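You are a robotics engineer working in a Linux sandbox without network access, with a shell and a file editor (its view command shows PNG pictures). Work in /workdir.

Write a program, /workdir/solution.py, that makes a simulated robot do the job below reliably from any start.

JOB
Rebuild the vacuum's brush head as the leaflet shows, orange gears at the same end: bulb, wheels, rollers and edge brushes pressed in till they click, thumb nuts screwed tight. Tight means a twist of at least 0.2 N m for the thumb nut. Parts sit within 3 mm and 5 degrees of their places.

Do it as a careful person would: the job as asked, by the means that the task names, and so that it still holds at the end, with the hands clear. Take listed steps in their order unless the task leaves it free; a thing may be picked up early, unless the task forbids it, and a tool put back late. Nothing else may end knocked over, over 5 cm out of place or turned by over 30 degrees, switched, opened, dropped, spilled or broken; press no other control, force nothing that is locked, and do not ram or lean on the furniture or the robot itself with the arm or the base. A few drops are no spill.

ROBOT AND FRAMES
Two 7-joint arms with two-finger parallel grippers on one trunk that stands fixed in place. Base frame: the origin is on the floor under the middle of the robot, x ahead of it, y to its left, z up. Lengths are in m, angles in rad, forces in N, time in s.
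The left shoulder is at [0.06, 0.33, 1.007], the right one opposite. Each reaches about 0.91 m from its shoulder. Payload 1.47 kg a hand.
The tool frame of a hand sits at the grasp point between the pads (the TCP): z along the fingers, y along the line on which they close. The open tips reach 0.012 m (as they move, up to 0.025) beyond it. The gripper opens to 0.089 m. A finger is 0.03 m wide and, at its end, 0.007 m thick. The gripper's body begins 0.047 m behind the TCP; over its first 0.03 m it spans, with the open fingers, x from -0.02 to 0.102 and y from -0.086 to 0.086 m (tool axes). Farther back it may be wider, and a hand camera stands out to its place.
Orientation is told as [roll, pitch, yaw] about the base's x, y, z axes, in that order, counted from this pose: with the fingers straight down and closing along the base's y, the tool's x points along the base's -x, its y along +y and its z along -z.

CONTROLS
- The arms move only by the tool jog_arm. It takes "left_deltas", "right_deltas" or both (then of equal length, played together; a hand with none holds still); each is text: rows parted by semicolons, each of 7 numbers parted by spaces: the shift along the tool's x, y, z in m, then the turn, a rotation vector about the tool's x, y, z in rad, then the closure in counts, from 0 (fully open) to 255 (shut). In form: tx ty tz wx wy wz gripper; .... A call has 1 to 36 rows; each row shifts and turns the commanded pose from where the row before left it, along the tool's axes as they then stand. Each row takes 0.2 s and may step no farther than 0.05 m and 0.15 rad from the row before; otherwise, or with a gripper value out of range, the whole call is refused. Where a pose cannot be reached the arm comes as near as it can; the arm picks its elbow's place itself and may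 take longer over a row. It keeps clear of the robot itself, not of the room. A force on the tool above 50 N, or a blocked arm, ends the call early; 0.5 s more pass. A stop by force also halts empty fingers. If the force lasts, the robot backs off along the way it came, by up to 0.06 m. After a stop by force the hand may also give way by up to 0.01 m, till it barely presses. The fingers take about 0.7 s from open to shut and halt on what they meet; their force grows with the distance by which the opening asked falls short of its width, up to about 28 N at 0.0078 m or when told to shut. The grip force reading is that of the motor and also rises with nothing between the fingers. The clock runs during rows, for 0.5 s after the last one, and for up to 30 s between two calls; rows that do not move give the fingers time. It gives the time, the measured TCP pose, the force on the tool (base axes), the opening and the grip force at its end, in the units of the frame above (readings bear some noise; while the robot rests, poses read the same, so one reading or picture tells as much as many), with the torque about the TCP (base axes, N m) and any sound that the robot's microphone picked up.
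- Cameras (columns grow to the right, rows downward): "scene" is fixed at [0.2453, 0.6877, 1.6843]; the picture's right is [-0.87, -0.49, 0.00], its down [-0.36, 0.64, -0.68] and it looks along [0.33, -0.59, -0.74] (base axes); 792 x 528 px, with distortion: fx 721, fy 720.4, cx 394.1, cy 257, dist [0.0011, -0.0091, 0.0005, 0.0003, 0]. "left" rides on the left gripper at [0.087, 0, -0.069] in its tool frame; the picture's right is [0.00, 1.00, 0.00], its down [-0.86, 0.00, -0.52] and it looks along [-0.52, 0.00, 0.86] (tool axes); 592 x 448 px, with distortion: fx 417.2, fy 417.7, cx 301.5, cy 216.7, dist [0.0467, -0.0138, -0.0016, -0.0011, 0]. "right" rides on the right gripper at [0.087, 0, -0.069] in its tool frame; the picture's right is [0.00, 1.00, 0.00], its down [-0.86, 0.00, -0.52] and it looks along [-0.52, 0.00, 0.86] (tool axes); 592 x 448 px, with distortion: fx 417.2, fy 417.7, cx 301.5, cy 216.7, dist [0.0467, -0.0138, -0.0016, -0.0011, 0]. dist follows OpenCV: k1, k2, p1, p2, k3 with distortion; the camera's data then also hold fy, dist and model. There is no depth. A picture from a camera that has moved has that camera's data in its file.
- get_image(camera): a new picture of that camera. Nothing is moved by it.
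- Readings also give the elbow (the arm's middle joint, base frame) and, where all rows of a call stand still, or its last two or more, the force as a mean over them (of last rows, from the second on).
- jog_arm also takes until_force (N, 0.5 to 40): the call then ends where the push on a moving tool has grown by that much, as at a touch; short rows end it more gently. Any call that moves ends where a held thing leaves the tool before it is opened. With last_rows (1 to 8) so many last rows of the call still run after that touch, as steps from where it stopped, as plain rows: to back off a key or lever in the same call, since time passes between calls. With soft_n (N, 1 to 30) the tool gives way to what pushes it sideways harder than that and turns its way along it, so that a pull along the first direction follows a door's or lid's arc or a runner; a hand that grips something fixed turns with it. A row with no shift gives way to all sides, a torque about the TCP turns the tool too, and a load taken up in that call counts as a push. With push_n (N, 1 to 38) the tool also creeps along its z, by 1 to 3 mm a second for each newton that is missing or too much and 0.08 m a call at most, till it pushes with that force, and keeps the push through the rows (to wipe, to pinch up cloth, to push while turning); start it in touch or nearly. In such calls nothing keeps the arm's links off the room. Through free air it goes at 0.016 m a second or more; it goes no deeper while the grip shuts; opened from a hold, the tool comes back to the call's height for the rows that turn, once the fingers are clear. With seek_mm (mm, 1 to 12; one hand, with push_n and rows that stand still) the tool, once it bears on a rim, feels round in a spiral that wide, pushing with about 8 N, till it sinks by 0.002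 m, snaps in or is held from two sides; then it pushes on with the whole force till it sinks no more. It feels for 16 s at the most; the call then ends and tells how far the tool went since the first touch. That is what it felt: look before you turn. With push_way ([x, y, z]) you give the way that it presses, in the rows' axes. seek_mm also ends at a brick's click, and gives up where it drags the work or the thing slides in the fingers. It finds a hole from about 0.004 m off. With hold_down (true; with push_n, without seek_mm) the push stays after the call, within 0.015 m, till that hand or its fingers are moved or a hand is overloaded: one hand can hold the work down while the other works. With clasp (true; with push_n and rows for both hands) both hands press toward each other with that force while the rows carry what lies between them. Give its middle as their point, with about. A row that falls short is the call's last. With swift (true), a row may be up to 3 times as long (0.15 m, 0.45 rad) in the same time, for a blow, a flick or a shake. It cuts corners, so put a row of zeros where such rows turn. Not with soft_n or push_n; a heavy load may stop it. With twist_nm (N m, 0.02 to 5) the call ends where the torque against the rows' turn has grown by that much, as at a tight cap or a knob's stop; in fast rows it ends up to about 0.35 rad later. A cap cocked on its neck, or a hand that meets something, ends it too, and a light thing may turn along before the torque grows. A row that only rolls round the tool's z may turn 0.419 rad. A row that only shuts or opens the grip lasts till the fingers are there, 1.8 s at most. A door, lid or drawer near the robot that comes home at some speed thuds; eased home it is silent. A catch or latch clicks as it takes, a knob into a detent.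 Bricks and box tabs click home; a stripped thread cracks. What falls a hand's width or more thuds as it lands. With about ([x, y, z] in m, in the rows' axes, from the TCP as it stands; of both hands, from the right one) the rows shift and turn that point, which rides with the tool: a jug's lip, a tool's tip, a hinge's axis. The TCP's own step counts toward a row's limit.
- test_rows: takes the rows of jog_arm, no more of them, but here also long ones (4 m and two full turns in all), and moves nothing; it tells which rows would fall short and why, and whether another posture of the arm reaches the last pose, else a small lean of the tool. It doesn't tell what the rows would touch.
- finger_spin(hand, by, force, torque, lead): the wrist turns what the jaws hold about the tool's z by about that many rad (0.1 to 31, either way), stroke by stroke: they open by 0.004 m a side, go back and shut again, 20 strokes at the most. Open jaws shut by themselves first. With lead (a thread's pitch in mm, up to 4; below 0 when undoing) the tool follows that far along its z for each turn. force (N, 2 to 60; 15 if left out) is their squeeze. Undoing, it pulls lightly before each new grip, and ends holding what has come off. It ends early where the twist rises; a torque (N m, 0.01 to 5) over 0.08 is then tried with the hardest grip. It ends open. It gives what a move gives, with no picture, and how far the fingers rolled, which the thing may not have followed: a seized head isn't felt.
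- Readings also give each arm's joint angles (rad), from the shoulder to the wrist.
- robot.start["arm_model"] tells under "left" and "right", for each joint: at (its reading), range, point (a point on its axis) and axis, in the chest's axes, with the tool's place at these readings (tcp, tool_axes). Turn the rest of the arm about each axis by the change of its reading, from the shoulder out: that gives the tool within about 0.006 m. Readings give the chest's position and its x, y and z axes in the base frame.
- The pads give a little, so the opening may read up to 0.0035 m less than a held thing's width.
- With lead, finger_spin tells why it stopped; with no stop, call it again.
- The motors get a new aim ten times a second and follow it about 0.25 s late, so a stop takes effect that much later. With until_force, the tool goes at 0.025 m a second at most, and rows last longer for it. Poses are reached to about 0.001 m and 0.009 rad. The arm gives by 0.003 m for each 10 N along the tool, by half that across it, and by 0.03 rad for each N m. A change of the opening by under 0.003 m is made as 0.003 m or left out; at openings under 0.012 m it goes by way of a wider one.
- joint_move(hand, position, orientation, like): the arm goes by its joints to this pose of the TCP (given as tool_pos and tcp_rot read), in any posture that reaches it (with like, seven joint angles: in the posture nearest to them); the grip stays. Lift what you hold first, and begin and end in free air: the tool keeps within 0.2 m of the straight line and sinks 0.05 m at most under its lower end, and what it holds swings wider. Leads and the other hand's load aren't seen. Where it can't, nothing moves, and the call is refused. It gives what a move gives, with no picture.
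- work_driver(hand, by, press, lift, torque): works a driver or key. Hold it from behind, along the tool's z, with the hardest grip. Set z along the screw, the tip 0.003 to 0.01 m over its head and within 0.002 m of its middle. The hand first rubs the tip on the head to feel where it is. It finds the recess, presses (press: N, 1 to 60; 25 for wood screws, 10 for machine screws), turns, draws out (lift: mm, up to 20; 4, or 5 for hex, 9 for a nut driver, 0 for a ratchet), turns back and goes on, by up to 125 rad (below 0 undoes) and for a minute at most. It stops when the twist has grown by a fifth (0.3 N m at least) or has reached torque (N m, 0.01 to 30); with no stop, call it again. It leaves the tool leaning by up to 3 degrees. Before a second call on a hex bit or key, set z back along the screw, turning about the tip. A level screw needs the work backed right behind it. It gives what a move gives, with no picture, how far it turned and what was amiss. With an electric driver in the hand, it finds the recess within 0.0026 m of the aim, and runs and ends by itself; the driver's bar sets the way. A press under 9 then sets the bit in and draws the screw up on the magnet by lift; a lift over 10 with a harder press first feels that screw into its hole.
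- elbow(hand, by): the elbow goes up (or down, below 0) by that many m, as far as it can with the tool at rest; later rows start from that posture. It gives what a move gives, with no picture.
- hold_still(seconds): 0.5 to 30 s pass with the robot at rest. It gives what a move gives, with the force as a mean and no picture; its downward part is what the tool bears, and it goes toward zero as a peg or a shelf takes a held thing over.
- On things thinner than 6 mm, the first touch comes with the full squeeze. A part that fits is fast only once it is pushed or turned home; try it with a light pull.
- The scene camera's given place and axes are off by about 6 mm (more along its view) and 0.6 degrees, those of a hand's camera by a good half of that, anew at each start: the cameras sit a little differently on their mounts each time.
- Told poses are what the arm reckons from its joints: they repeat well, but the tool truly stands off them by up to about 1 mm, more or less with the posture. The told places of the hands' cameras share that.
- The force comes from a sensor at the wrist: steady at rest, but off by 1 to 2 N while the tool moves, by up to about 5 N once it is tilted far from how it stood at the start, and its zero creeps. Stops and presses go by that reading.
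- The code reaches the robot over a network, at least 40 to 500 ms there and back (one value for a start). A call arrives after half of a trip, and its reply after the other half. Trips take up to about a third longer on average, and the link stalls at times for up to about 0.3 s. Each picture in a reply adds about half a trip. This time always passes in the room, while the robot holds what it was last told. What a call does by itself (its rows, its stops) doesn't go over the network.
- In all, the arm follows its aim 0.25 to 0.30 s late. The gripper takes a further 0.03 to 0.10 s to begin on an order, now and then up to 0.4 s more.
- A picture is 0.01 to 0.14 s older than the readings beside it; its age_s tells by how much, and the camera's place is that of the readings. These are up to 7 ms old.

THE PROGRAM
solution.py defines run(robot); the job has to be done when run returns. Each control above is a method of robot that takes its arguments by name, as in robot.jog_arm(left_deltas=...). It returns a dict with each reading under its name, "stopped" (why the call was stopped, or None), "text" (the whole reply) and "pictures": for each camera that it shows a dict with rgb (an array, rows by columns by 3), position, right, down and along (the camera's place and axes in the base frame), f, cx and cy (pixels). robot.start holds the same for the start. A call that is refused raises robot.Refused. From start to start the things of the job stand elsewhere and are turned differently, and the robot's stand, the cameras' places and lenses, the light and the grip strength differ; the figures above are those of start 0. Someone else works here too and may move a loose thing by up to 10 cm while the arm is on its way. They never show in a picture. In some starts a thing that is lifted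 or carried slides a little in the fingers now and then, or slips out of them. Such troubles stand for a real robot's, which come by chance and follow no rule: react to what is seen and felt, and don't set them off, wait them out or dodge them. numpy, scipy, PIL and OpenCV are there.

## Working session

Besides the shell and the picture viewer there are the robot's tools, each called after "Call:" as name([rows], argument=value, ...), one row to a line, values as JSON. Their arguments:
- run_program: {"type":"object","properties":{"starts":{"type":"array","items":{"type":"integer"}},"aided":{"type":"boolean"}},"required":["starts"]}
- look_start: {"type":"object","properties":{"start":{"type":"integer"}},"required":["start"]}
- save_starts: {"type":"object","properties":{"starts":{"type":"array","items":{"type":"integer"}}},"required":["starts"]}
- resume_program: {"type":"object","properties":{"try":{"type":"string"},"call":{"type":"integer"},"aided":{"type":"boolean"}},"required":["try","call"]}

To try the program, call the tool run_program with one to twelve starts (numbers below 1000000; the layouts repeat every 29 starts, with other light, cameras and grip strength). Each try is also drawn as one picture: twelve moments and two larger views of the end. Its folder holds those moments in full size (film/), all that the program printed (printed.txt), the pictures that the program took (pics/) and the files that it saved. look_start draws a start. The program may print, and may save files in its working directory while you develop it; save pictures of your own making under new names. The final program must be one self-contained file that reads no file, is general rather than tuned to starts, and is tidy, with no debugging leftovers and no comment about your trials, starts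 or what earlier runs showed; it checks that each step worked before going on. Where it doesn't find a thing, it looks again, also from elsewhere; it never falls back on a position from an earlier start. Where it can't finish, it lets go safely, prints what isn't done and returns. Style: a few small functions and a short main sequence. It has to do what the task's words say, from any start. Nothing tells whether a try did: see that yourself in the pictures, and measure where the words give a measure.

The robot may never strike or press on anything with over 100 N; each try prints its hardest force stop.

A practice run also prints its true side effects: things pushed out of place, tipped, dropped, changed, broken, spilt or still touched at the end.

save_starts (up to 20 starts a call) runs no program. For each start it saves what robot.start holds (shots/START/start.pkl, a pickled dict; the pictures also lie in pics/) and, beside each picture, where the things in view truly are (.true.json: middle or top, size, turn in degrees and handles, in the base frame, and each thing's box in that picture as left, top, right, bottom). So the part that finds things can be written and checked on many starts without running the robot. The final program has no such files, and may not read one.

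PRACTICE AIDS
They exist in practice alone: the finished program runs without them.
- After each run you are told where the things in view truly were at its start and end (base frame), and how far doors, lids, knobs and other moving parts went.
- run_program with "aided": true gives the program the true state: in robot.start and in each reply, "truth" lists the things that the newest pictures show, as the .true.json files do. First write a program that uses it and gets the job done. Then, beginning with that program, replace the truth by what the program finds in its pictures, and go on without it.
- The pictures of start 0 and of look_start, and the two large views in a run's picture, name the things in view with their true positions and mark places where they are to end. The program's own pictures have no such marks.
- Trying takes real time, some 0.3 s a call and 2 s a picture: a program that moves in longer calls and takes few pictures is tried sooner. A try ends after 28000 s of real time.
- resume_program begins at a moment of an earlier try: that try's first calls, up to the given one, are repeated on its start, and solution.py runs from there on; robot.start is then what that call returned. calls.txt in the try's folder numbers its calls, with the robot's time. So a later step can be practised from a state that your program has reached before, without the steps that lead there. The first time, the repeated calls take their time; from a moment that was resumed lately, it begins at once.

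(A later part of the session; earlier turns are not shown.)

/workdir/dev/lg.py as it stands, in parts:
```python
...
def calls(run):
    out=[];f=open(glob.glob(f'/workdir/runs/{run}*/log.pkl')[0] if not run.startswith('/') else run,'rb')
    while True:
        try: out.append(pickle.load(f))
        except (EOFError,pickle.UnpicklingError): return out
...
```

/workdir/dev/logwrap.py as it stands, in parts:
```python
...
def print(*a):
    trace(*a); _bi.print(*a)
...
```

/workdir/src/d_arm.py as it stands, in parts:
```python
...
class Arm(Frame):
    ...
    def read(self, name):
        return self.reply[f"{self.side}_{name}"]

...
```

```bash
cd /workdir; cat -n src/g_parts.py | sed -n 260,460p; cat dev/tr.py; cat dev/build.sh; cat dev/mk13.py
```

```text
   260	def rub(part, reach):
   261	    """Rub a held part lightly round on what it bears on, so that it drops into an opening nearby."""
   262	    start, swing = part.base.pose, 0.7 * reach / max(part.shape.radius, 0.05)
   263	    part.base.push(4, *[nudge(start, size * np.array([reach * np.cos(0.8 * k), reach * np.sin(0.8 * k), 0, 0, 0, swing * np.sin(0.5 * k)]))
   264	                        for k, size in enumerate(np.r_[np.linspace(0.4, 1, 23), 0])])
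   265	    part.base.ease()
   266	
   267	
   268	def insert(bench, part):
   269	    """Get a held part down onto its site, and tell whether it went; if not, lift it off again."""
   270	    arm, clicks = part.base, part.base.clicks
   271	    bottom = 0.0095 * (part.name == "thumb nut" and part.plan.site is part.seat)
   272	    line_up(bench, part)
   273	    for reach, tolerance in (0, 0.003), (0.002, 0.003), (0.003, 0.003), (0.004, 0.0045 if part.clicks else 0.003):
   274	        if reach:
   275	            rub(part, reach)
   276	        if lower(part) < bottom + tolerance or arm.clicks > clicks:
   277	            return True
   278	    arm.rise(0.03, pace=0.005)
   279	    return False
   280	
   281	
   282	def let_go(part):
   283	    plan = part.plan
   284	    part.put(plan.site.pose @ plan.placed, plan.site.base)
   285	    part.loose = plan.site.loose
   286	    plan.arm.move(opening=plan.openings[1])
   287	    plan.arm.move(backed(plan.arm.pose, 0.026), pace=0.005)
   288	
   289	
   290	def set_down(bench, part):
   291	    """Put a held part on a spare site; unless it stands there, it has to be found anew."""
   292	    line_up(bench, part)
   293	    lower(part)
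   294	    let_go(part)
   295	    if not part.loose:
   296	        bench.lose(part)
   297	
   298	
   299	def lay_aside(bench, part):
   300	    """Set a held part down on a free place, to be found and taken anew."""
   301	    arm, hold = part.base, inv(part.local)
   302	    upright = turn(*-lean_of(arm.pose)) @ attitude_of(part.pose)
   303	    for site in spare_sites(bench, part, [at(yaw=yaw) @ upright for yaw in (0, 45, -45, 90, -90)]):
   304	        if arm.reaches(site.pose @ hold, raised(site.pose @ hold, 0.11)) and bench.clearance(site.pose @ hold, 0.06, bench.others(part)) > 0:
   305	            site.loose = False
   306	            part.plan = part.plan._replace(site=site, placed=np.eye(4), openings=[part.plan.grip.width * MM + 0.016] * 2)
   307	            return set_down(bench, part)
   308	
   309	
   310	# ---------------------------------------------------------------- making parts fast
   311	
   312	def press(part):
   313	    """Press on a part with the shut fingers, harder and harder, till it clicks."""
   314	    arm, clicks = part.plan.arm, part.plan.arm.clicks
   315	    over = raised(part.pose @ part.plan.grasp, 0.026)
   316	    arm.move(over, opening=0)
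   317	    arm.move(raised(over, -0.03), pace=0.003, until_force=4)
   318	    for newtons in 15, 24, 32, 38, 42, 45, 47, 48, 48:
   319	        if newtons <= 38:
   320	            arm.push(newtons, shift(*(over - arm.pose)[:2, 3], 0) @ arm.pose, soft_n=1)
   321	        else:
   322	            arm.rise(min(np.linalg.norm(arm.read("wrist_force")) - newtons, 0) / 1800, pace=0.001)
   323	        if arm.clicks > clicks:
   324	            break
   325	    arm.ease()
   326	    arm.move(raised(over, 0.01), pace=0.01)
   327	
   328	
   329	def screw(arm):
   330	    """Run a nut down its stud; tell whether it came tight. One that binds in the first turns is undone again."""
   331	    rolled = 0
   332	    for _ in range(5):
   333	        arm.note(arm.robot.finger_spin(hand=arm.side, by=31, force=25, torque=0.3, lead=1.0))
   334	        rolled += arm.reply.get("fingers rolled", 0)
   335	        if arm.reply["stopped"]:
   336	            break
   337	    tight = "torque asked" in (arm.reply["stopped"] or "")
   338	    if tight and rolled < 20:
   339	        arm.note(arm.robot.finger_spin(hand=arm.side, by=-31, force=40, lead=-1.0))
   340	    arm.aim = arm.pose
   341	    return tight and rolled >= 20
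   342	
   343	
   344	def inspect(bench, part, tolerance):
   345	    """Make sure that a part is seen within that distance of its seat, from one side or another."""
   346	    seated = part.seat.local @ part.plan.placed
   347	
   348	    def sits():
   349	        return any((apart(part.pose @ same, part.seat.pose) < [tolerance, 0.2]).all() for same in part.alike)
   350	
   351	    for view in bench.circle(part.plan.arm, part.seat.pose[:3, 3], 0.18 + part.shape.radius):
   352	        if not bench.follow(view, bench.shell):
   353	            bench.find(bench.shell)
   354	        elif bench.confirm(view, part, strict=True) and sits():
   355	            break
   356	    else:
   357	        bench.lose(part)
   358	        bench.hunt(part)
   359	        if not sits():
   360	            raise Trouble(f"the {part.name} does not sit in its seat")
   361	    part.base, part.local = part.seat.base, seated
   362	
   363	
   364	def fasten(bench, part):
   365	    """Put a held part into its seat and press or screw it home; tell whether it is as fast as it should be."""
   366	    arm, clicks, nut = part.base, part.base.clicks, part.name == "thumb nut"
   367	    if not (insert(bench, part) or insert(bench, part)):
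   368	        lay_aside(bench, part)
   369	        raise Trouble(f"the {part.name} would not go into its seat")
   370	    tight = nut and screw(arm)
   371	    let_go(part)
   372	    for _ in range(3 * part.clicks):
   373	        if arm.clicks == clicks:
   374	            inspect(bench, part, 0.006)
   375	            press(part)
   376	    if tight or arm.clicks > clicks:
   377	        return True
   378	    inspect(bench, part, 0.003)
   379	    return not (nut or part.clicks)
   380	
   381	
   382	# ---------------------------------------------------------------- the job
   383	
   384	def arrange(bench, part):
   385	    """Slide the trays and the shell to where one arm reaches both this part and its seat, leaving room round a stray part."""
   386	    inset, y = (0.095, 0.06) if part in bench.parts[:bench.parts.index(bench.plate)] else (0.083, -0.07)
   387	    stray = part.base is bench.table and not part.loose and part.pose[0, 3] < bench.edge + 0.24
   388	    if stray:
   389	        low, high = part.points[:, 1].min() - 0.19, part.points[:, 1].max() + 0.19
   390	        y = np.clip(min(y, low) if part.pose[1, 3] > bench.shell.pose[1, 3] else max(y, high), -0.07, 0.07)
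   391	    bring_trays(bench, 0.035 * stray)
   392	    bring_shell(bench, inset, y)
   393	
   394	
   395	def regroup(bench, part):
   396	    """After a mishap, note whether the part is still held, and lift the hands clear."""
   397	    if part.base in bench.arms and not part.base.holds(part.plan.grip.width * MM):
   398	        bench.lose(part)
   399	    for arm in bench.arms:
   400	        if arm.closure == 255 and part.base is not arm:
   401	            arm.move(opening=min(arm.read("gripper_width") + 0.008, 0.089))
   402	        if arm.pose[2, 3] < HOVER - 0.01:
   403	            arm.rise(0.03, pace=0.006)
   404	            arm.rise(max(HOVER - arm.pose[2, 3], 0))
   405	
   406	
   407	def install(bench, part):
   408	    """Take a part to its seat and tell whether it is fast there; after a mishap, go on from where things then are."""
   409	    for _ in range(10):
   410	        if part not in bench.known:
   411	            bench.hunt(part)
   412	        try:
   413	            arrange(bench, part)
   414	            if part.base not in bench.arms:
   415	                pick(bench, part)
   416	            if part.plan.site is part.seat:
   417	                return fasten(bench, part)
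   418	            (hand_over if in_air(part.plan.site) else set_down)(bench, part)
   419	        except Trouble as trouble:
   420	            print(f"Mishap: {trouble}.")
   421	            regroup(bench, part)
   422	    if part.base in bench.arms:
   423	        lay_aside(bench, part)
   424	    raise Trouble(f"the {part.name} could not be fitted")
   425	
   426	
   427	def put_trays_back(bench, places):
   428	    """Slide the shell to the middle between the trays' own places, and the trays onto those."""
   429	    inner_edges = [carry(place, tray.shape.skin)[:, 1] for tray, place in zip(bench.trays, places)]
   430	    bring_shell(bench, 0.13, (inner_edges[0].min() + inner_edges[1].max()) / 2)
   431	    for tray, place in zip(bench.trays, places):
   432	        slide(bench, tray, place)
   433	
   434	
   435	def run(robot):
   436	    bench = Bench(robot)
   437	    todo = {part: f"make the {part.name} fast in its seat" for part in bench.parts} | {bench.trays: "put the trays back"}
   438	    try:
   439	        bench.survey()
   440	        places = [levelled(tray.pose) for tray in bench.trays]
   441	        for part in bench.parts:
   442	            if install(bench, part):
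   443	                del todo[part]
   444	        put_trays_back(bench, places)
   445	        del todo[bench.trays]
   446	    except (Trouble, robot.Refused) as trouble:
   447	        print(f"Stopped: {trouble}.")
   448	    for arm in bench.arms:
   449	        arm.rise(max(HOVER + 0.05 - arm.pose[2, 3], 0))
   450	    print(f"Not done: {', '.join(todo.values())}." if todo else "The brush head is rebuilt.")


# ---- development only: tracing and checkpoints
def _wrap(cls, name, fmt):
    f = getattr(cls, name) if cls else globals()[name]
    def g(*a, **k):
        r = f(*a, **k); trace('    ' + name, fmt(r, *a, **k)); return r
    setattr(cls, name, g) if cls else globals().__setitem__(name, g)
def _show(P):
    s = steps(P); return np.round(np.r_[s[:3] * 1e3, np.degrees(s[3:])], 1).tolist()
def _true(p):
    T = [t for t in _TRUTH[0] or [] if p.name.split()[-1] in t['name'] and 'tray' not in t['name']]
    if not T: return ''
    t = min(T, key=lambda t: np.linalg.norm(t['centre'] - p.pose[:3, 3]))
    return 'true %s yaw %s tilt %s' % (np.round((t['centre'] - p.pose[:3, 3]) * 1e3, 1).tolist(), t['yaw'], t['tilt'])
_TRUTH = [None]
_wrap(Bench, 'match', lambda r, s, v, t, st, sp, sw: '%s span %.3f -> %.2f %s' % (t.name, sp, r, _show(inv(t.seat.pose) @ t.pose) + ['SEAT'] if hasattr(t, 'seat') and t.base is t.seat.base and not t.loose else _show(t.local)) if sp != 0.018 else '.')
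_wrap(Bench, 'calibrate', lambda r, s, a: (r, _show(inv(MOUNT) @ a.mount.local), _show(s.shell.local)))
_wrap(None, 'inspect', lambda r, b, p, tol: '%s %s' % (p.name, _true(p)))
_wrap(Bench, 'confirm', lambda r, s, v, p, strict: '%s %s %.2f seat %.1f' % (p.name, r, support(v, [p], s.known, strict), 1e3 * apart(p.pose, p.seat.pose)[0]))
_wrap(Bench, 'locate', lambda r, s, v, p: '%s local %s %s' % (p.name, _show(p.local), _true(p)))
_wrap(None, 'next_move', lambda r, b, p: '=== NO PLAN' if r is None else '=== %s %s %s grasp %s open %s %s' % (p.name, r.arm.side, tuple(r.grip), _show(r.grasp @ DOWN), np.round(r.openings, 3), '' if r.site is p.seat else 'SPARE %s' % _show(r.site.local)))
def _frames(b): return [b.table, b.shell, *b.trays, *b.parts, *b.arms, *[a.mount for a in b.arms], *[p.seat for p in b.parts]]
def save(b, tag=''):
    F = _frames(b); ix = lambda f: None if f is None else [i for i, g in enumerate(F) if g is f][0]
    r = b.arms[0].robot
    st = dict(frames=[(ix(f.base), f.local, getattr(f, 'loose', None)) for f in F], known=[ix(f) for f in b.known],
              arms=[(a.aim, a.closure) for a in b.arms], start={k: v for k, v in _START[0].items() if k != 'pictures'},
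              extra={k: v for k, v in b.__dict__.items() if k in ('edge', 'origins')})
    _pk.dump(st, open('state%d.pkl' % r._n, 'wb')); trace('--- state', r._n, tag)
_START = [None]
def load(robot, path):
    st = _pk.load(open(path, 'rb')); now = robot.start; robot.start = _START[0] = st['start']; b = Bench(robot); F = _frames(b)
    for f, (base, local, loose) in zip(F[:-len(b.parts)], st['frames']):
        f.base, f.local = None if base is None else F[base], local
        if loose is not None: f.loose = loose
    b.known = [F[i] for i in st['known']]; b.__dict__.update(st['extra']); robot._n = int(path.split('state')[-1][:-4])
    for a, (aim, cl) in zip(b.arms, st['arms']):
        a.aim, a.closure = aim, cl
        if a.side + '_tool_pos' in now: a.note(now)
        else: a.local = aim
    return b
_look = Arm.look
def _look2(s):
    v = _look(s)
    for p in _BENCH[0].parts:
        if p.base is s: trace('    held %s %s' % (p.name, _true(p)))
    return v
Arm.look = _look2
_wrap(None, 'lower', lambda r, p: '%s HIGH %.1f' % (p.name, r * 1e3))
_wrap(None, 'rub', lambda r, p, reach: '%s %.3f RUBBED %.1f' % (p.name, reach, height_of(p) * 1e3))
_wrap(Bench, 'rummage', lambda r, s, v, p, pt, sp: '%s %d views span %.3f -> %.2f %s' % (p.name, len(v), sp, r[0], _show(r[1])))
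_wrap(Bench, 'hunt', lambda r, s, p: '%s on %s %s %s' % (p.name, getattr(p.base, 'name', 'table'), _show(p.local), _true(p)))
_wrap(Bench, 'check_hold', lambda r, s, v, p: '%s slid %s' % (p.name, _show(p.local @ p.plan.grasp)[:3]))
_install = install
def install(b, part):
    save(b, part.name)
    try: return _install(b, part)
    except Exception as e:
        import traceback; print('DEV FAIL', part.name, repr(e)); trace(traceback.format_exc())
        if not isinstance(e, Trouble) or part is b.plate: raise
_ptb = put_trays_back
def put_trays_back(b, places):
    b.origins = places; save(b, 'trays'); _ptb(b, places)
_wrap(None, 'slide', lambda r, b, t, *a: '%s %s' % (t.name, _show(t.local)))
_BENCH = [None]
_binit = Bench.__init__
def _binit2(s, r): _binit(s, r); _BENCH[0] = s
Bench.__init__ = _binit2
_sf = []
def snap(n):
    b = _BENCH[0]; F = _frames(b); ix = lambda f: None if f is None else [i for i, g in enumerate(F) if g is f][0]
    if not _sf: _sf.append(open('snaps.pkl', 'wb'))
    _pk.dump((n, dict(frames=[(ix(f.base), f.local, getattr(f, 'loose', None)) for f in F], known=[ix(f) for f in b.known], extra=dict(edge=b.edge))), _sf[0]); _sf[0].flush()
#!/bin/bash
# build.sh [extra files...]: dev build of solution.py with call logging;  build.sh final: the plain one
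cd /workdir
if [ "$1" = final ]; then cat src/*.py > solution.py; else cat src/*.py dev/tr.py "$@" dev/logwrap.py > solution.py; fi
python3 -c "import ast;ast.parse(open('/workdir/solution.py').read())" && wc -l solution.py
# mk13.py '{start: [(part index, drop fraction or None), ...]}' -> dev/ex13.py
import sys,pickle
J=eval(sys.argv[1]);K={}
for s,v in J.items():
    st=pickle.load(open(f'/workdir/shots/{s}/start.pkl','rb'));K[tuple(round(float(x),3) for x in list(st['left_tool_pos'])+list(st['right_tool_pos']))]=dict(v)
assert len(K)==len(J)
open('/workdir/dev/ex13.py','w').write('''# own drops, and recovery from them
_JOBS = %r
def _job():
    key = np.r_[_START[0]['left_tool_pos'], _START[0]['right_tool_pos']]
    return _JOBS[min(_JOBS, key=lambda k: np.abs(key - k).sum())]
_inst2, _lu, _hunt, _DROP, _N = install, line_up, Bench.hunt, {}, [0]
def install(b, part):
    k = b.parts.index(part)
    if k in _job():
        _DROP[part], _N[0] = _job()[k], 0
        try: return _inst2(b, part)
        except _Enough:
            print('DEV FAIL too many hunts', part.name)
            if part in b.known: b.known.remove(part)
class _Enough(BaseException): pass
_rum = Bench.rummage
def _rum2(s, *a):
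    _N[0] += 1
    if _N[0] > 9: raise _Enough
    return _rum(s, *a)
Bench.rummage = _rum2
def line_up(b, part):
    if part.plan.site is part.seat and _DROP.get(part) is not None:
        arm = part.base; up = [raised(p, max(HOVER - p[2, 3], 0)) for p in (arm.pose, held_pose(part, LOOK))]
        path = arm.between(*up, 0.01); b.take_turn(arm)
        arm.move(up[0], path[int(_DROP.pop(part) * (len(path) - 1))])
        arm.move(opening=part.plan.grip.width * MM + 0.012); arm.move(opening=0)
        trace('DROP', part.name, _show(part.pose)); save(b, 'dropped'); feel(part)
    return _lu(b, part)
def put_trays_back(b, places): pass
''' % K)
```

```bash
cd /workdir; ls; ls runs 2>/dev/null | tail -12; cat dev/s.sh; cat dev/logwrap.py; cat /tmp/n2.py
```

```text
dev
pics
runs
shots
solution.py
src
start0
view
018_start101
018_start102
018_start103
018_start104
019_start121
019_start124
019_start127
019_start137
021_start201
021_start202
021_start203
021_start204
s () 
{ 
    awk -v a=$2 -v b=$3 '/^  #/{n=substr($1,2)+0} n>=a&&n<=b' runs/$1/trace.txt | sed 's/; the commanded pose is now the measured one//; s/ real [0-9]*//' | cut -c1-${4:-190}
}


# ---- development only: log every call
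import pickle as _pk, time as _tm, builtins as _bi
_tf = []
def trace(*a):
    if not _tf: _tf.append(open('trace.txt', 'w'))
    _bi.print(*a, file=_tf[0], flush=True)
def print(*a):
    trace(*a); _bi.print(*a)
class _Log:
    def __init__(s, r):
        s._r = r; s.start = r.start; s.Refused = r.Refused; s._n = 0; s._f = open('log.pkl', 'wb'); s._t = _tm.time()
        _pk.dump(('start', {}, s._pack(r.start)), s._f)
    def _pack(s, r):
        r = dict(r); P = {}
        for k, p in (r.get('pictures') or {}).items():
            P[k] = {**p, 'rgb': cv2.imencode('.png', p['rgb'])[1]}
        r['pictures'] = P
        return r
    def __getattr__(s, name):
        def call(**k):
            if s.__dict__.get('_last') == 'get_image': snap(s._n)
            s._last = name; r = getattr(s._r, name)(**k); s._n += 1
            _pk.dump((name, k, s._pack(r)), s._f); s._f.flush()
            h = k.get('hand') or k.get('camera') or ('left' if 'left_deltas' in k else 'right')
            if name == 'get_image': _TRUTH[0] = r.get('truth'); trace('  #%d pic %s  real %.0f' % (s._n, h, _tm.time() - s._t)); return r
            ex = [(a, b) for a, b in r.items() if not a.startswith(('left_', 'right_', 'chest', 'text', 'truth', 'stopped', 'pictures', 'arm_model')) and a != 't' and 'allow' not in a]
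            g = lambda n: r.get(h + '_' + n)
            if g('tool_pos') is None: trace('  #%d %s' % (s._n, name), r.get('text')); return r
            trace('  #%d t%.0f %s %s' % (s._n, r['t'], name[:5], h[0].upper()), {a: b for a, b in k.items() if 'deltas' not in a and a not in ('hand', 'position', 'orientation', 'like', 'push_way')} or '',
                  np.round(np.array(g('tool_pos')) * 1e3 - [0, 0, 750], 1).tolist(), np.round(np.degrees(g('tcp_rot')), 1).tolist(), 'F', g('wrist_force'), 'T', g('ft_torque'), 'w%.1f' % (g('gripper_width') * 1e3), 'f%.0f' % g('finger_force'),
                  'q3 %.2f' % g('joint angles')[2] if abs(g('joint angles')[2]) > 0.4 else '', (r['stopped'] or '').replace('the force on the tool changed by as much as was asked','FORCE').replace('stopped in ','')[:70], ex or '')
            return r
        return call
_run = run
def run(robot):
    _START[0] = robot.start; _run(_Log(robot))
exec(open('/workdir/dev/off.py').read())
C=calls(f'/workdir/runs/{sys.argv[1]}/log.pkl');last=None
for n,c in enumerate(C):
    for t in (c[2].get('truth') or []) if c[0]=='get_image' else []:
        if sys.argv[2] in t['name']:
            k=(np.round(np.array(t['centre'])*1e3).tolist(),t['yaw'])
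            if k!=last: print(n,k);last=k
```

```bash
cd /workdir; source dev/s.sh; s 021_start203 55 130 260; cat runs/021_start203/printed.txt | head -30
```

```text
  #55 t158 jog_a R  [605.9, -142.0, 163.4] [-0.3, -0.3, -89.5] F [-0.2, -0.2, 0.0] T [0.02, -0.03, 0.0] w59.6 f0 q3 0.56  
  #56 pic right 
    match shell span 0.012 -> 0.67 [699.1, -45.5, -0.0, -0.0, 0.0, -89.7]
  #57 t160 jog_a R  [606.2, -143.0, 89.4] [-0.3, -0.3, -89.7] F [-0.3, -0.1, 0.1] T [0.01, -0.05, -0.01] w18.4 f0 q3 0.52  
  #58 t162 jog_a R {'until_force': 5} [605.9, -142.8, 54.2] [0.1, 0.0, -89.7] F [-0.4, -0.1, -0.1] T [0.0, -0.06, 0.01] w18.4 f0 q3 0.49  
  #59 t163 jog_a R  [605.9, -142.9, 54.3] [0.1, 0.0, -89.5] F [-0.4, -0.3, 0.3] T [0.0, -0.04, 0.12] w3.2 f26 q3 0.49  
  #60 t166 jog_a R  [472.2, -167.0, 54.3] [0.1, -0.1, -90.0] F [0.4, 0.3, 0.1] T [-0.03, -0.04, -0.02] w2.8 f25 q3 0.60  
  #61 t167 jog_a R  [472.2, -167.1, 54.2] [0.1, -0.1, -90.0] F [0.0, -0.1, -0.1] T [0.0, 0.0, 0.0] w17.9 f0 q3 0.60  
  #62 t168 jog_a R  [472.1, -166.7, 165.2] [0.2, 0.0, -90.0] F [-0.1, 0.0, 0.0] T [-0.01, -0.03, 0.0] w17.9 f0 q3 0.64  
  #63 t170 jog_a R  [472.2, -166.6, 165.0] [0.1, 0.0, -90.0] F [-0.2, -0.1, -0.1] T [0.01, -0.04, 0.0] w60.5 f0 q3 0.64  
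  #64 pic right 
    match shell span 0.012 -> 0.65 [566.4, -70.4, -0.0, -0.0, 0.0, -90.2]
    slide shell [566.4, -70.4, -0.0, -0.0, 0.0, -90.2]
    next_move === sole plate right (1, 11.2, 1.5, (0, 3, 3)) grasp [0.0, 3.0, 29.4, 0.0, 0.0, 0.0] open [0.027 0.027] 
  #65 t173 jog_a R  [739.6, -385.4, 114.7] [-0.1, -0.4, -90.4] F [-0.1, 0.2, -0.1] T [-0.03, 0.0, -0.01] w60.5 f0 q3 0.40  
  #66 pic right 
    match sole tray span 0.012 -> 0.63 [679.7, -381.6, 0.6, -0.0, -0.1, -90.4]
    match sole plate span 0.015 -> 0.59 [1.8, 56.6, 11.7, -0.0, 0.1, 0.1]
    locate sole plate local [1.8, 56.6, 11.7, -0.0, 0.1, 0.1] true [-0.2, -0.2, 8.7] yaw -90.0 tilt 0
  #67 t178 jog_a R  [739.3, -384.0, 76.7] [-0.1, -0.1, -90.4] F [-0.4, -0.1, -0.1] T [0.0, -0.06, -0.01] w27.6 f0   
  #68 t180 jog_a R {'until_force': 5} [738.9, -383.9, 41.6] [-0.1, -0.1, -90.4] F [-0.3, -0.1, -0.2] T [0.01, -0.05, 0.0] w27.6 f0   
  #69 t181 jog_a R  [738.8, -384.0, 41.7] [-0.1, -0.1, -90.3] F [-0.4, -0.2, 0.1] T [0.04, -0.08, 0.04] w10.8 f27   
  #70 t183 jog_a R  [739.2, -384.1, 66.5] [-0.1, -0.1, -90.4] F [-0.4, -0.2, -1.9] T [0.03, -0.06, -0.01] w10.8 f28   
  #71 t186 jog_a R  [568.9, -72.1, 148.6] [-0.1, -0.1, -90.1] F [0.1, -0.4, -1.8] T [0.02, 0.0, 0.01] w10.8 f28 q3 0.59  
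  #72 pic right 
    held sole plate true [0.2, -0.1, 8.8] yaw -90.0 tilt 0
    check_hold sole plate slid [0.2, -0.0, 0.0]
    match shell span 0.012 -> 0.67 [565.9, -70.7, -0.1, 0.0, -0.1, -90.3]
  #73 t192 jog_a R {'until_force': 6} [568.2, -70.9, 94.9] [0.1, 0.2, -90.1] F [-0.3, -0.5, -1.7] T [0.06, -0.05, 0.0] w10.8 f28 q3 0.55  
  #74 pic right 
    held sole plate true [-0.3, -0.4, 8.6] yaw -90.0 tilt 0
    check_hold sole plate slid [0.2, -0.0, 0.0]
  #75 t194 jog_a R {'until_force': 6} [568.3, -70.9, 91.8] [0.1, 0.2, -90.1] F [0.0, 0.0, -1.8] T [-0.01, -0.02, 0.0] w10.8 f28 q3 0.55  
  #76 t197 jog_a R {'until_force': 4} [568.4, -70.8, 74.2] [0.1, 0.0, -90.0] F [-0.1, 0.0, -0.2] T [-0.01, -0.01, -0.02] w10.8 f28 q3 0.54 row 12 (right hand): FORCE; the commanded pose now lies on the row's l 
    lower sole plate HIGH 0.9
  #77 t198 jog_a R  [568.4, -70.8, 74.1] [0.1, 0.0, -90.1] F [-0.4, 0.0, 0.0] T [0.0, -0.06, 0.0] w27.1 f0 q3 0.54  
  #78 t200 jog_a R  [568.0, -70.9, 100.3] [0.1, 0.0, -90.6] F [-0.5, -0.1, 0.0] T [0.01, -0.09, 0.0] w27.1 f0 q3 0.55  
  #79 t202 jog_a R  [622.1, -41.4, 290.3] [-0.2, 0.2, -152.9] F [-0.2, -0.2, -0.1] T [0.02, -0.03, 0.0] w88.8 f0   
  #80 pic right 
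    match shell span 0.012 -> 0.59 [565.5, -70.4, 0.5, 0.0, -0.1, -90.2]
    confirm sole plate True 0.60 seat 0.2
    inspect sole plate true [-0.4, -0.6, 8.5] yaw -90.0 tilt 0
--- state 80 thumb nut
    slide drive tray [628.5, 361.2, -0.6, -0.0, -0.1, -91.0]
    slide sole tray [679.7, -381.6, 0.6, -0.0, -0.1, -90.4]
    slide shell [565.5, -70.4, 0.5, 0.0, -0.1, -90.2]
    next_move === thumb nut right (1, 26, -4.5, (0, 0, 0)) grasp [0.0, 0.0, 20.0, 0.0, 0.0, -80.0] open [0.042 0.042] 
  #81 t209 jog_a R  [564.1, -355.2, 106.2] [-0.1, 0.0, 179.8] F [0.1, -0.2, 0.1] T [0.01, 0.0, -0.01] w60.0 f0   
  #82 pic right 
    match sole tray span 0.012 -> 0.35 [678.1, -385.0, -0.1, 0.0, -0.0, -90.4]
    match thumb nut span 0.015 -> 0.77 [-26.0, -116.4, 10.1, -0.0, 0.0, 90.4]
    locate thumb nut local [-26.0, -116.4, 10.1, -0.0, -0.0, -9.6] true [0.0, 0.1, 0.1] yaw -24.0 tilt 0
  #83 t211 jog_a R  [562.0, -358.3, 64.9] [-0.1, 0.1, 179.9] F [-0.5, -0.3, 0.0] T [0.04, -0.07, 0.0] w42.1 f0   
  #84 t213 jog_a R {'until_force': 5} [562.1, -358.4, 29.6] [-0.1, 0.1, 179.9] F [-0.1, 0.0, -0.1] T [-0.01, -0.02, 0.0] w42.1 f0   
  #85 t214 jog_a R  [562.2, -358.4, 29.9] [-0.1, 0.1, 179.9] F [-0.1, 0.1, -0.1] T [-0.03, -0.02, 0.0] w25.5 f28   
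  #86 t216 jog_a R  [561.5, -358.4, 54.9] [-0.1, 0.1, 179.9] F [-0.3, -0.2, -0.1] T [0.02, -0.05, 0.0] w25.5 f28   
  #87 t221 jog_a R  [638.3, -120.2, 149.2] [-0.2, -0.1, -50.4] F [-0.5, -0.2, -0.2] T [0.03, -0.07, 0.0] w25.5 f28 q3 0.56  
  #88 pic right 
    held thumb nut true [-0.4, 0.5, 0.8] yaw 105.0 tilt 0
    check_hold thumb nut slid [-0.3, 0.0, -0.0]
    match shell span 0.012 -> 0.58 [565.6, -70.3, 0.6, 0.1, -0.0, -90.3]
  #89 t225 jog_a R {'until_force': 6} [638.1, -120.1, 92.2] [-0.2, -0.1, -50.3] F [-0.5, -0.4, -0.2] T [0.05, -0.07, 0.0] w25.5 f28 q3 0.53  
  #90 pic right 
    held thumb nut true [-0.2, 0.4, 0.8] yaw 105.0 tilt 0
    check_hold thumb nut slid [-0.3, 0.0, -0.0]
  #91 t226 jog_a R {'until_force': 6} [638.1, -120.5, 89.6] [0.2, -0.1, -50.4] F [-0.2, -0.5, -0.1] T [0.05, -0.04, 0.01] w25.5 f28 q3 0.53  
  #92 t228 jog_a R {'until_force': 4} [637.9, -120.8, 80.3] [0.1, -0.1, -50.4] F [0.5, -0.1, -0.1] T [-0.02, 0.05, -0.01] w25.5 f28 q3 0.53 row 8 (right hand): FORCE; the commanded pose now lies on the row's li 
    lower thumb nut HIGH 5.0
  #93 t294 finge R {'by': 31, 'force': 25, 'torque': 0.3, 'lead': 1.0} [638.3, -121.6, 77.7] [-0.2, 0.2, 19.7] F [-0.2, -0.3, 0.0] T [0.03, -0.04, -0.01] w38.9 f0 q3 -0.46  [('fingers rolled', 20.769), ('strokes', 7)]
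  #94 t356 finge R {'by': 31, 'force': 25, 'torque': 0.3, 'lead': 1.0} [637.0, -121.5, 75.6] [0.6, 0.1, 19.2] F [-0.5, -0.3, 0.0] T [0.02, -0.06, -0.01] w38.9 f0 q3 -0.46  [('fingers rolled', 15.708), ('strokes', 6)]
  #95 t390 finge R {'by': 31, 'force': 25, 'torque': 0.3, 'lead': 1.0} [637.0, -121.9, 75.3] [0.0, -0.6, -165.3] F [-0.5, -0.6, -0.1] T [0.07, -0.1, -0.01] w39.1 f0  the twist at the wrist rose to the torque asked for [('fingers rolled', 3.176), ('strokes', 4)
  #96 t391 jog_a R  [637.0, -121.9, 75.3] [0.0, -0.6, -165.3] F [-0.3, -0.4, -0.1] T [0.04, -0.06, 0.0] w42.1 f0   
  #97 t393 jog_a R  [637.0, -121.9, 100.9] [-0.1, -0.6, -165.3] F [-0.5, -0.3, -0.4] T [0.02, -0.08, -0.01] w42.1 f0   
--- state 97 squeegee
    slide drive tray [628.5, 361.2, -0.6, -0.0, -0.1, -91.0]
    slide sole tray [678.1, -385.0, -0.1, 0.0, -0.0, -90.4]
    slide shell [565.5, -70.7, 0.7, 0.0, -0.0, -90.3]
    next_move === squeegee right (1, 4, 1.5, (0, 0, 0)) grasp [0.0, 0.0, 26.5, 0.0, 0.0, 180.0] open [0.02 0.02] 
  #98 t397 jog_a R  [606.2, -384.9, 115.8] [0.1, -0.3, 89.5] F [-0.5, -0.1, -0.1] T [0.0, -0.07, 0.0] w60.0 f0   
  #99 pic right 
    match sole tray span 0.012 -> 0.57 [678.0, -384.7, -0.4, 0.0, -0.2, -90.4]
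    confirm squeegee True 0.91 seat 319.0
    locate squeegee local [0.2, -72.0, 14.3, 0.0, 0.0, 0.1] true [0.0, 0.4, 0.1] yaw -90.0 tilt 0
  #100 t400 jog_a R  [606.1, -384.1, 75.2] [0.1, 0.1, 89.6] F [-0.7, -0.3, -0.2] T [0.03, -0.12, 0.0] w20.0 f0   
  #101 t402 jog_a R {'until_force': 5} [605.9, -384.7, 40.2] [0.1, 0.1, 89.5] F [-0.5, -0.4, -0.3] T [0.05, -0.07, -0.01] w20.0 f0   
  #102 t403 jog_a R  [605.9, -384.6, 40.2] [0.1, 0.1, 89.5] F [-0.4, -0.3, 0.0] T [0.04, -0.07, -0.01] w3.9 f25   
  #103 t404 jog_a R  [605.4, -384.7, 65.4] [0.1, 0.1, 89.5] F [-0.4, -0.5, -0.5] T [0.06, -0.06, -0.01] w3.9 f26   
  #104 t406 jog_a R  [599.6, -335.2, 147.2] [-0.1, 0.1, 117.8] F [-0.5, -0.4, -0.5] T [0.06, -0.05, 0.0] w3.9 f26   
  #105 t407 jog_a R  [599.8, -335.1, 147.2] [0.0, 0.0, 117.9] F [-0.4, -0.4, -0.1] T [0.04, -0.06, 0.0] w16.1 f0   [('heard', 'thud')]
  #106 t408 jog_a R  [599.8, -335.1, 147.2] [0.0, 0.0, 117.9] F [-0.4, -0.5, -0.1] T [0.06, -0.07, 0.0] w0.0 f23   
DROP squeegee [599.7, -334.9, 870.9, 0.0, 0.0, -62.1]
--- state 106 dropped
Mishap: the squeegee slipped out of the fingers.
  #107 t409 jog_a R  [599.8, -335.1, 147.2] [0.0, 0.0, 117.9] F [-0.3, -0.3, -0.1] T [0.03, -0.05, 0.0] w8.0 f0   
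  #108 t412 jog_a R  [641.5, -335.2, 239.9] [0.3, -0.1, 179.5] F [-0.8, -0.7, -0.4] T [0.09, -0.12, 0.0] w88.8 f0   
  #109 pic right 
  #110 t415 jog_a R  [610.5, -375.0, 240.6] [-0.2, 0.1, 105.1] F [-0.4, -0.4, -0.6] T [0.05, -0.06, 0.0] w88.8 f0   
  #111 pic right 
  #112 t420 jog_a R  [611.2, -294.9, 241.0] [0.0, 0.1, -105.8] F [-0.6, -0.5, -0.3] T [0.06, -0.1, 0.0] w88.8 f0   
  #113 pic right 
    rummage squeegee 3 views span 0.120 -> 0.60 [586.3, -343.0, 759.7, -57.1, -86.8, 92.0]
  #114 t437 jog_a R  [594.0, -342.8, 140.6] [0.1, -0.1, 178.6] F [-0.3, -0.2, -0.1] T [0.0, -0.05, 0.0] w88.8 f0   
  #115 pic right 
  #116 t440 jog_a R  [588.7, -350.2, 140.1] [0.0, -0.1, 104.2] F [-0.3, -0.4, 0.0] T [0.04, -0.05, 0.0] w88.8 f0   
  #117 pic right 
  #118 t445 jog_a R  [588.8, -335.0, 140.3] [0.2, 0.0, -106.7] F [-0.5, -0.3, 0.0] T [0.02, -0.09, -0.01] w88.8 f0   
  #119 pic right 
    rummage squeegee 3 views span 0.012 -> 0.65 [586.0, -342.7, 760.0, 46.9, 80.9, 92.1]
    hunt squeegee on sole tray [-41.3, -92.2, 10.6, 27.5, -102.5, -121.3] true [1.0, -0.3, 2.0] yaw -63.0 tilt 98
    slide drive tray [628.5, 361.2, -0.6, -0.0, -0.1, -91.0]
    slide sole tray [678.0, -384.7, -0.4, 0.0, -0.2, -90.4]
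    slide shell [565.5, -70.7, 0.7, 0.0, -0.0, -90.3]
    next_move === squeegee right (2, 21, -0.9, (42, 0, 0)) grasp [-46.2, 23.6, 0.0, -89.8, -7.9, 7.9] open [0.037 0.037] SPARE [562.3, 0.0, 200.0, 0.0, 0.0, 0.0]
  #120 t466 jog_a R  [598.8, -393.4, 110.4] [-9.3, -7.3, 118.2] F [-0.7, -0.5, -0.2] T [0.05, -0.12, -0.02] w60.0 f0   
  #121 pic right 
    match sole tray span 0.012 -> 0.54 [678.2, -384.3, -0.1, -0.1, -0.1, -90.4]
    confirm squeegee True 0.82 seat 275.6
    locate squeegee local [-42.1, -92.1, 10.7, 28.2, -102.1, -120.9] true [0.6, -1.4, 1.4] yaw -63.0 tilt 98
  #122 t469 jog_a R  [600.7, -388.9, 70.2] [-9.0, -7.0, 118.9] F [-0.7, -0.5, 0.0] T [0.05, -0.12, -0.02] w36.8 f0   
  #123 t471 jog_a R {'until_force': 5} [603.7, -383.3, 36.3] [-9.0, -7.0, 118.9] F [-0.8, -0.4, -0.1] T [0.04, -0.13, -0.02] w36.8 f0   
  #124 t472 jog_a R  [603.7, -383.2, 36.3] [-9.0, -7.0, 118.9] F [-0.7, -0.4, 0.0] T [0.04, -0.11, -0.03] w21.2 f28   
  #125 t473 jog_a R  [603.9, -382.8, 61.3] [-9.0, -7.0, 119.0] F [-0.7, -0.6, -0.3] T [0.07, -0.13, -0.02] w21.2 f28   
  #126 t475 jog_a R  [603.3, -382.8, 194.5] [-8.9, -7.0, 118.9] F [-0.4, -0.6, -0.4] T [0.07, -0.08, -0.01] w21.2 f28   
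  #127 t478 joint R  [608.3, -23.4, 199.7] [-90.1, 0.1, -170.2] F [-0.9, -0.2, 0.2] T [-0.05, -0.02, -0.14] w21.2 f28   
  #128 t481 jog_a L  [561.0, 0.2, 300.8] [-0.1, 0.0, 179.6] F [0.2, -0.4, 0.1] T [0.06, 0.04, 0.0] w60.0 f0 q3 0.50  
  #129 pic right 
    held squeegee true [0.8, -1.5, 0.3] yaw -1.0 tilt 179
  #130 pic left 
Mishap: the squeegee slipped out of the fingers.
Not done: make the circuit board fast in its seat, make the bulb fast in its seat, make the idler gear fast in its seat, make the bearing block fast in its seat, make the bearing block fast in its seat, make the motor fast in its seat, make the lens fast in its seat, make the brush roll fast in its seat, make the rear wheel fast in its seat, make the rear wheel fast in its seat, make the thumb nut fast in its seat, make the front roller fast in its seat, make the front roller fast in its seat, make the edge brush fast in its seat, make the edge brush fast in its seat.
```

```bash
cd /workdir; ls runs
```

```text
002_start1
004_start0
005_start0
006_start0
007_start1
007_start10
007_start2
007_start3
007_start4
007_start5
007_start6
007_start7
008_start0
008_start10
008_start3
008_start5
009_start0
010_start0
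010_start3
011_start3
012_start3
013_start0
013_start1
013_start2
013_start4
014_start0
015_start0
016_start0
017_start0
017_start1
017_start10
017_start3
018_start101
018_start102
018_start103
018_start104
019_start121
019_start124
019_start127
019_start137
021_start201
021_start202
021_start203
021_start204
```

```bash
cd /workdir; grep -h "finge" runs/*/trace.txt | grep "^  #" | cut -c1-330 | tail -40
```

```text
  #366 t696 finge R {'by': 31, 'force': 25, 'torque': 0.3, 'lead': 1.0} [639.1, -119.7, 82.5] [-0.2, -0.3, 20.0] F [-0.3, 0.0, -1.1] T [-0.02, -0.07, -0.01] w38.9 f0 q3 -0.48  [('fingers rolled', 20.769), ('strokes', 7)]
  #367 t758 finge R {'by': 31, 'force': 25, 'torque': 0.3, 'lead': 1.0} [639.4, -119.9, 80.4] [0.1, -0.2, 19.6] F [-0.4, -0.1, -1.0] T [-0.01, -0.08, -0.01] w38.3 f0 q3 -0.46  [('fingers rolled', 15.708), ('strokes', 6)]
  #368 t802 finge R {'by': 31, 'force': 25, 'torque': 0.3, 'lead': 1.0} [638.7, -120.2, 79.8] [0.2, -0.1, 136.1] F [0.0, -0.3, -0.8] T [0.02, -0.03, 0.0] w39.3 f0  the twist at the wrist rose to the torque asked for [('fingers rolled', 5.393), ('strokes', 5)]
  #379 t847 finge R {'by': 31, 'force': 25, 'torque': 0.3, 'lead': 1.0} [639.5, -128.2, 87.0] [-1.1, -0.9, -157.8] F [-0.6, -0.5, 0.2] T [0.06, -0.06, 0.0] w0.0 f23  the grip shut on nothing [('stops so far', '3, the hardest at 52 N'), ('fingers rolled', 8.203), ('strokes', 3)]
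  #366 t735 finge R {'by': 31, 'force': 25, 'torque': 0.3, 'lead': 1.0} [641.2, -120.8, 82.6] [0.0, -0.9, 20.1] F [-0.5, 0.1, 0.2] T [-0.02, -0.06, -0.04] w38.0 f0 q3 -0.48  [('fingers rolled', 20.769), ('strokes', 7)]
  #367 t797 finge R {'by': 31, 'force': 25, 'torque': 0.3, 'lead': 1.0} [640.4, -121.1, 80.5] [-0.8, -0.9, 19.8] F [-0.6, -0.3, 0.2] T [0.04, -0.07, -0.02] w38.0 f0 q3 -0.47  [('fingers rolled', 15.708), ('strokes', 6)]
  #368 t841 finge R {'by': 31, 'force': 25, 'torque': 0.3, 'lead': 1.0} [640.2, -120.5, 79.5] [0.4, 1.4, -170.0] F [-0.7, -0.2, 0.4] T [0.03, -0.08, -0.03] w38.0 f0  the twist at the wrist rose to the torque asked for [('fingers rolled', 6.336), ('strokes', 5)]
  #383 t739 finge R {'by': 31, 'force': 25, 'torque': 0.3, 'lead': 1.0} [688.8, -130.5, 86.7] [-0.2, -0.7, -159.9] F [0.0, -1.1, -1.0] T [0.17, 0.0, 0.0] w0.0 f23  the grip shut on nothing [('stops so far', 1), ('fingers rolled', 5.061), ('strokes', 2)]
  #93 t294 finge R {'by': 31, 'force': 25, 'torque': 0.3, 'lead': 1.0} [638.3, -121.6, 77.7] [-0.2, 0.2, 19.7] F [-0.2, -0.3, 0.0] T [0.03, -0.04, -0.01] w38.9 f0 q3 -0.46  [('fingers rolled', 20.769), ('strokes', 7)]
  #94 t356 finge R {'by': 31, 'force': 25, 'torque': 0.3, 'lead': 1.0} [637.0, -121.5, 75.6] [0.6, 0.1, 19.2] F [-0.5, -0.3, 0.0] T [0.02, -0.06, -0.01] w38.9 f0 q3 -0.46  [('fingers rolled', 15.708), ('strokes', 6)]
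  #95 t390 finge R {'by': 31, 'force': 25, 'torque': 0.3, 'lead': 1.0} [637.0, -121.9, 75.3] [0.0, -0.6, -165.3] F [-0.5, -0.6, -0.1] T [0.07, -0.1, -0.01] w39.1 f0  the twist at the wrist rose to the torque asked for [('fingers rolled', 3.176), ('strokes', 4)]
```

```bash
cd /workdir; grep -l "finge" runs/*/trace.txt; grep -c "fingers rolled" runs/*/trace.txt | grep -v ":0"; source dev/s.sh; s 017_start0 355 400 240; ls runs/017_start0
```

```text
runs/013_start0/trace.txt
runs/013_start1/trace.txt
runs/013_start2/trace.txt
runs/013_start4/trace.txt
runs/021_start201/trace.txt
runs/021_start202/trace.txt
runs/021_start203/trace.txt
runs/021_start204/trace.txt
runs/013_start0/trace.txt:6
runs/013_start1/trace.txt:2
runs/013_start2/trace.txt:6
runs/013_start4/trace.txt:2
runs/021_start203/trace.txt:3
calls.txt
film
film.png
log.pkl
pics
printed.txt
solution.py
trace.txt
```

```bash
cd /workdir; for r in 013_start0 013_start1 013_start2 013_start4; do echo == $r; grep -n "finge" runs/$r/trace.txt | cut -c1-300; done; python3 - <<'E'
exec(open('/workdir/dev/off.py').read())
for r in ['013_start0','013_start2','021_start203']:
    C=calls(f'/workdir/runs/{r}/log.pkl')
    for n,c in enumerate(C):
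        if c[0]=='finger_spin': print(r,n,c[2]['text'][-700:].replace('\n',' | ')[-330:])
E
```

```text
== 013_start0
567:  #366 t696 finge R {'by': 31, 'force': 25, 'torque': 0.3, 'lead': 1.0} [639.1, -119.7, 82.5] [-0.2, -0.3, 20.0] F [-0.3, 0.0, -1.1] T [-0.02, -0.07, -0.01] w38.9 f0 q3 -0.48  [('fingers rolled', 20.769), ('strokes', 7)]
569:fingers rolled: 20.769
571:  #367 t758 finge R {'by': 31, 'force': 25, 'torque': 0.3, 'lead': 1.0} [639.4, -119.9, 80.4] [0.1, -0.2, 19.6] F [-0.4, -0.1, -1.0] T [-0.01, -0.08, -0.01] w38.3 f0 q3 -0.46  [('fingers rolled', 15.708), ('strokes', 6)]
573:fingers rolled: 15.708
575:  #368 t802 finge R {'by': 31, 'force': 25, 'torque': 0.3, 'lead': 1.0} [638.7, -120.2, 79.8] [0.2, -0.1, 136.1] F [0.0, -0.3, -0.8] T [0.02, -0.03, 0.0] w39.3 f0  the twist at the wrist rose to the torque asked for [('fingers rolled', 5.393), ('strokes', 5)]
577:fingers rolled: 5.393
== 013_start1
586:  #379 t847 finge R {'by': 31, 'force': 25, 'torque': 0.3, 'lead': 1.0} [639.5, -128.2, 87.0] [-1.1, -0.9, -157.8] F [-0.6, -0.5, 0.2] T [0.06, -0.06, 0.0] w0.0 f23  the grip shut on nothing [('stops so far', '3, the hardest at 52 N'), ('fingers rolled', 8.203), ('strokes', 3)]
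589:fingers rolled: 8.203
== 013_start2
567:  #366 t735 finge R {'by': 31, 'force': 25, 'torque': 0.3, 'lead': 1.0} [641.2, -120.8, 82.6] [0.0, -0.9, 20.1] F [-0.5, 0.1, 0.2] T [-0.02, -0.06, -0.04] w38.0 f0 q3 -0.48  [('fingers rolled', 20.769), ('strokes', 7)]
569:fingers rolled: 20.769
571:  #367 t797 finge R {'by': 31, 'force': 25, 'torque': 0.3, 'lead': 1.0} [640.4, -121.1, 80.5] [-0.8, -0.9, 19.8] F [-0.6, -0.3, 0.2] T [0.04, -0.07, -0.02] w38.0 f0 q3 -0.47  [('fingers rolled', 15.708), ('strokes', 6)]
573:fingers rolled: 15.708
575:  #368 t841 finge R {'by': 31, 'force': 25, 'torque': 0.3, 'lead': 1.0} [640.2, -120.5, 79.5] [0.4, 1.4, -170.0] F [-0.7, -0.2, 0.4] T [0.03, -0.08, -0.03] w38.0 f0  the twist at the wrist rose to the torque asked for [('fingers rolled', 6.336), ('strokes', 5)]
577:fingers rolled: 6.336
== 013_start4
589:  #383 t739 finge R {'by': 31, 'force': 25, 'torque': 0.3, 'lead': 1.0} [688.8, -130.5, 86.7] [-0.2, -0.7, -159.9] F [0.0, -1.1, -1.0] T [0.17, 0.0, 0.0] w0.0 f23  the grip shut on nothing [('stops so far', 1), ('fingers rolled', 5.061), ('strokes', 2)]
592:fingers rolled: 5.061
013_start0 366 02, -0.07, -0.01] | right_gripper_width: 0.0389 | right_finger_force: 0.2 | right_joint angles: [0.721, 0.686, -0.478, 1.55, 0.353, 0.99, 2.932] | right_elbow: [0.2421, -0.2021, 1.204] | chest position: [-0.0002, -0.0, 1.0069] | chest axes: [[1.0, 0.0, 0.0], [0.0, 1.0, 0.0], [0.0, 0.0, 1.0]] | fingers rolled: 20.769 | strokes: 7
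013_start0 367 1, -0.08, -0.01] | right_gripper_width: 0.0383 | right_finger_force: 0.1 | right_joint angles: [0.705, 0.686, -0.463, 1.546, 0.347, 0.988, 2.941] | right_elbow: [0.2439, -0.204, 1.204] | chest position: [-0.0002, -0.0, 1.0069] | chest axes: [[1.0, 0.0, 0.0], [0.0, 1.0, 0.0], [0.0, 0.0, 1.0]] | fingers rolled: 15.708 | strokes: 6
013_start0 368 r_force: 0.1 | right_joint angles: [0.414, 0.639, -0.084, 1.55, 0.059, 0.96, 1.079] | right_elbow: [0.26, -0.2469, 1.2109] | chest position: [-0.0002, -0.0, 1.0069] | chest axes: [[1.0, 0.0, 0.0], [0.0, 1.0, 0.0], [0.0, 0.0, 1.0]] | fingers rolled: 5.393 | strokes: 5 | stopped: the twist at the wrist rose to the torque asked for
013_start2 366 0.02, -0.06, -0.04] | right_gripper_width: 0.038 | right_finger_force: 0.0 | right_joint angles: [0.719, 0.684, -0.482, 1.553, 0.361, 0.977, 2.922] | right_elbow: [0.242, -0.203, 1.2051] | chest position: [0.0001, 0.0, 1.0069] | chest axes: [[1.0, 0.0, 0.0], [0.0, 1.0, 0.0], [0.0, 0.0, 1.0]] | fingers rolled: 20.769 | strokes: 7
013_start2 367 0.04, -0.07, -0.02] | right_gripper_width: 0.038 | right_finger_force: 0.0 | right_joint angles: [0.719, 0.682, -0.473, 1.562, 0.339, 0.965, 2.944] | right_elbow: [0.242, -0.202, 1.2051] | chest position: [0.0001, 0.0, 1.0069] | chest axes: [[1.0, 0.0, 0.0], [0.0, 1.0, 0.0], [0.0, 0.0, 1.0]] | fingers rolled: 15.708 | strokes: 6
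013_start2 368 force: 0.0 | right_joint angles: [0.283, 0.623, 0.086, 1.581, -0.075, 0.916, 0.222] | right_elbow: [0.2641, -0.2659, 1.2139] | chest position: [0.0001, 0.0, 1.0069] | chest axes: [[1.0, 0.0, 0.0], [0.0, 1.0, 0.0], [0.0, 0.0, 1.0]] | fingers rolled: 6.336 | strokes: 5 | stopped: the twist at the wrist rose to the torque asked for
021_start203 93 e: [0.03, -0.04, -0.01] | right_gripper_width: 0.0389 | right_finger_force: 0.1 | right_joint angles: [0.7, 0.688, -0.456, 1.55, 0.337, 0.986, 2.944] | right_elbow: [0.245, -0.2041, 1.204] | chest position: [-0.0, 0.0, 1.0071] | chest axes: [[1.0, 0.0, 0.0], [0.0, 1.0, 0.0], [0.0, 0.0, 1.0]] | fingers rolled: 20.769 | strokes: 7
021_start203 94 [0.02, -0.06, -0.01] | right_gripper_width: 0.0389 | right_finger_force: 0.1 | right_joint angles: [0.7, 0.686, -0.456, 1.559, 0.354, 0.981, 2.939] | right_elbow: [0.2451, -0.2051, 1.2039] | chest position: [-0.0, 0.0, 1.0071] | chest axes: [[1.0, 0.0, 0.0], [0.0, 1.0, 0.0], [0.0, 0.0, 1.0]] | fingers rolled: 15.708 | strokes: 6
021_start203 95 inger_force: 0.2 | right_joint angles: [0.26, 0.642, 0.108, 1.557, -0.077, 0.958, 0.134] | right_elbow: [0.269, -0.2689, 1.21] | chest position: [-0.0, 0.0, 1.0071] | chest axes: [[1.0, 0.0, 0.0], [0.0, 1.0, 0.0], [0.0, 0.0, 1.0]] | fingers rolled: 3.176 | strokes: 4 | stopped: the twist at the wrist rose to the torque asked for
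```

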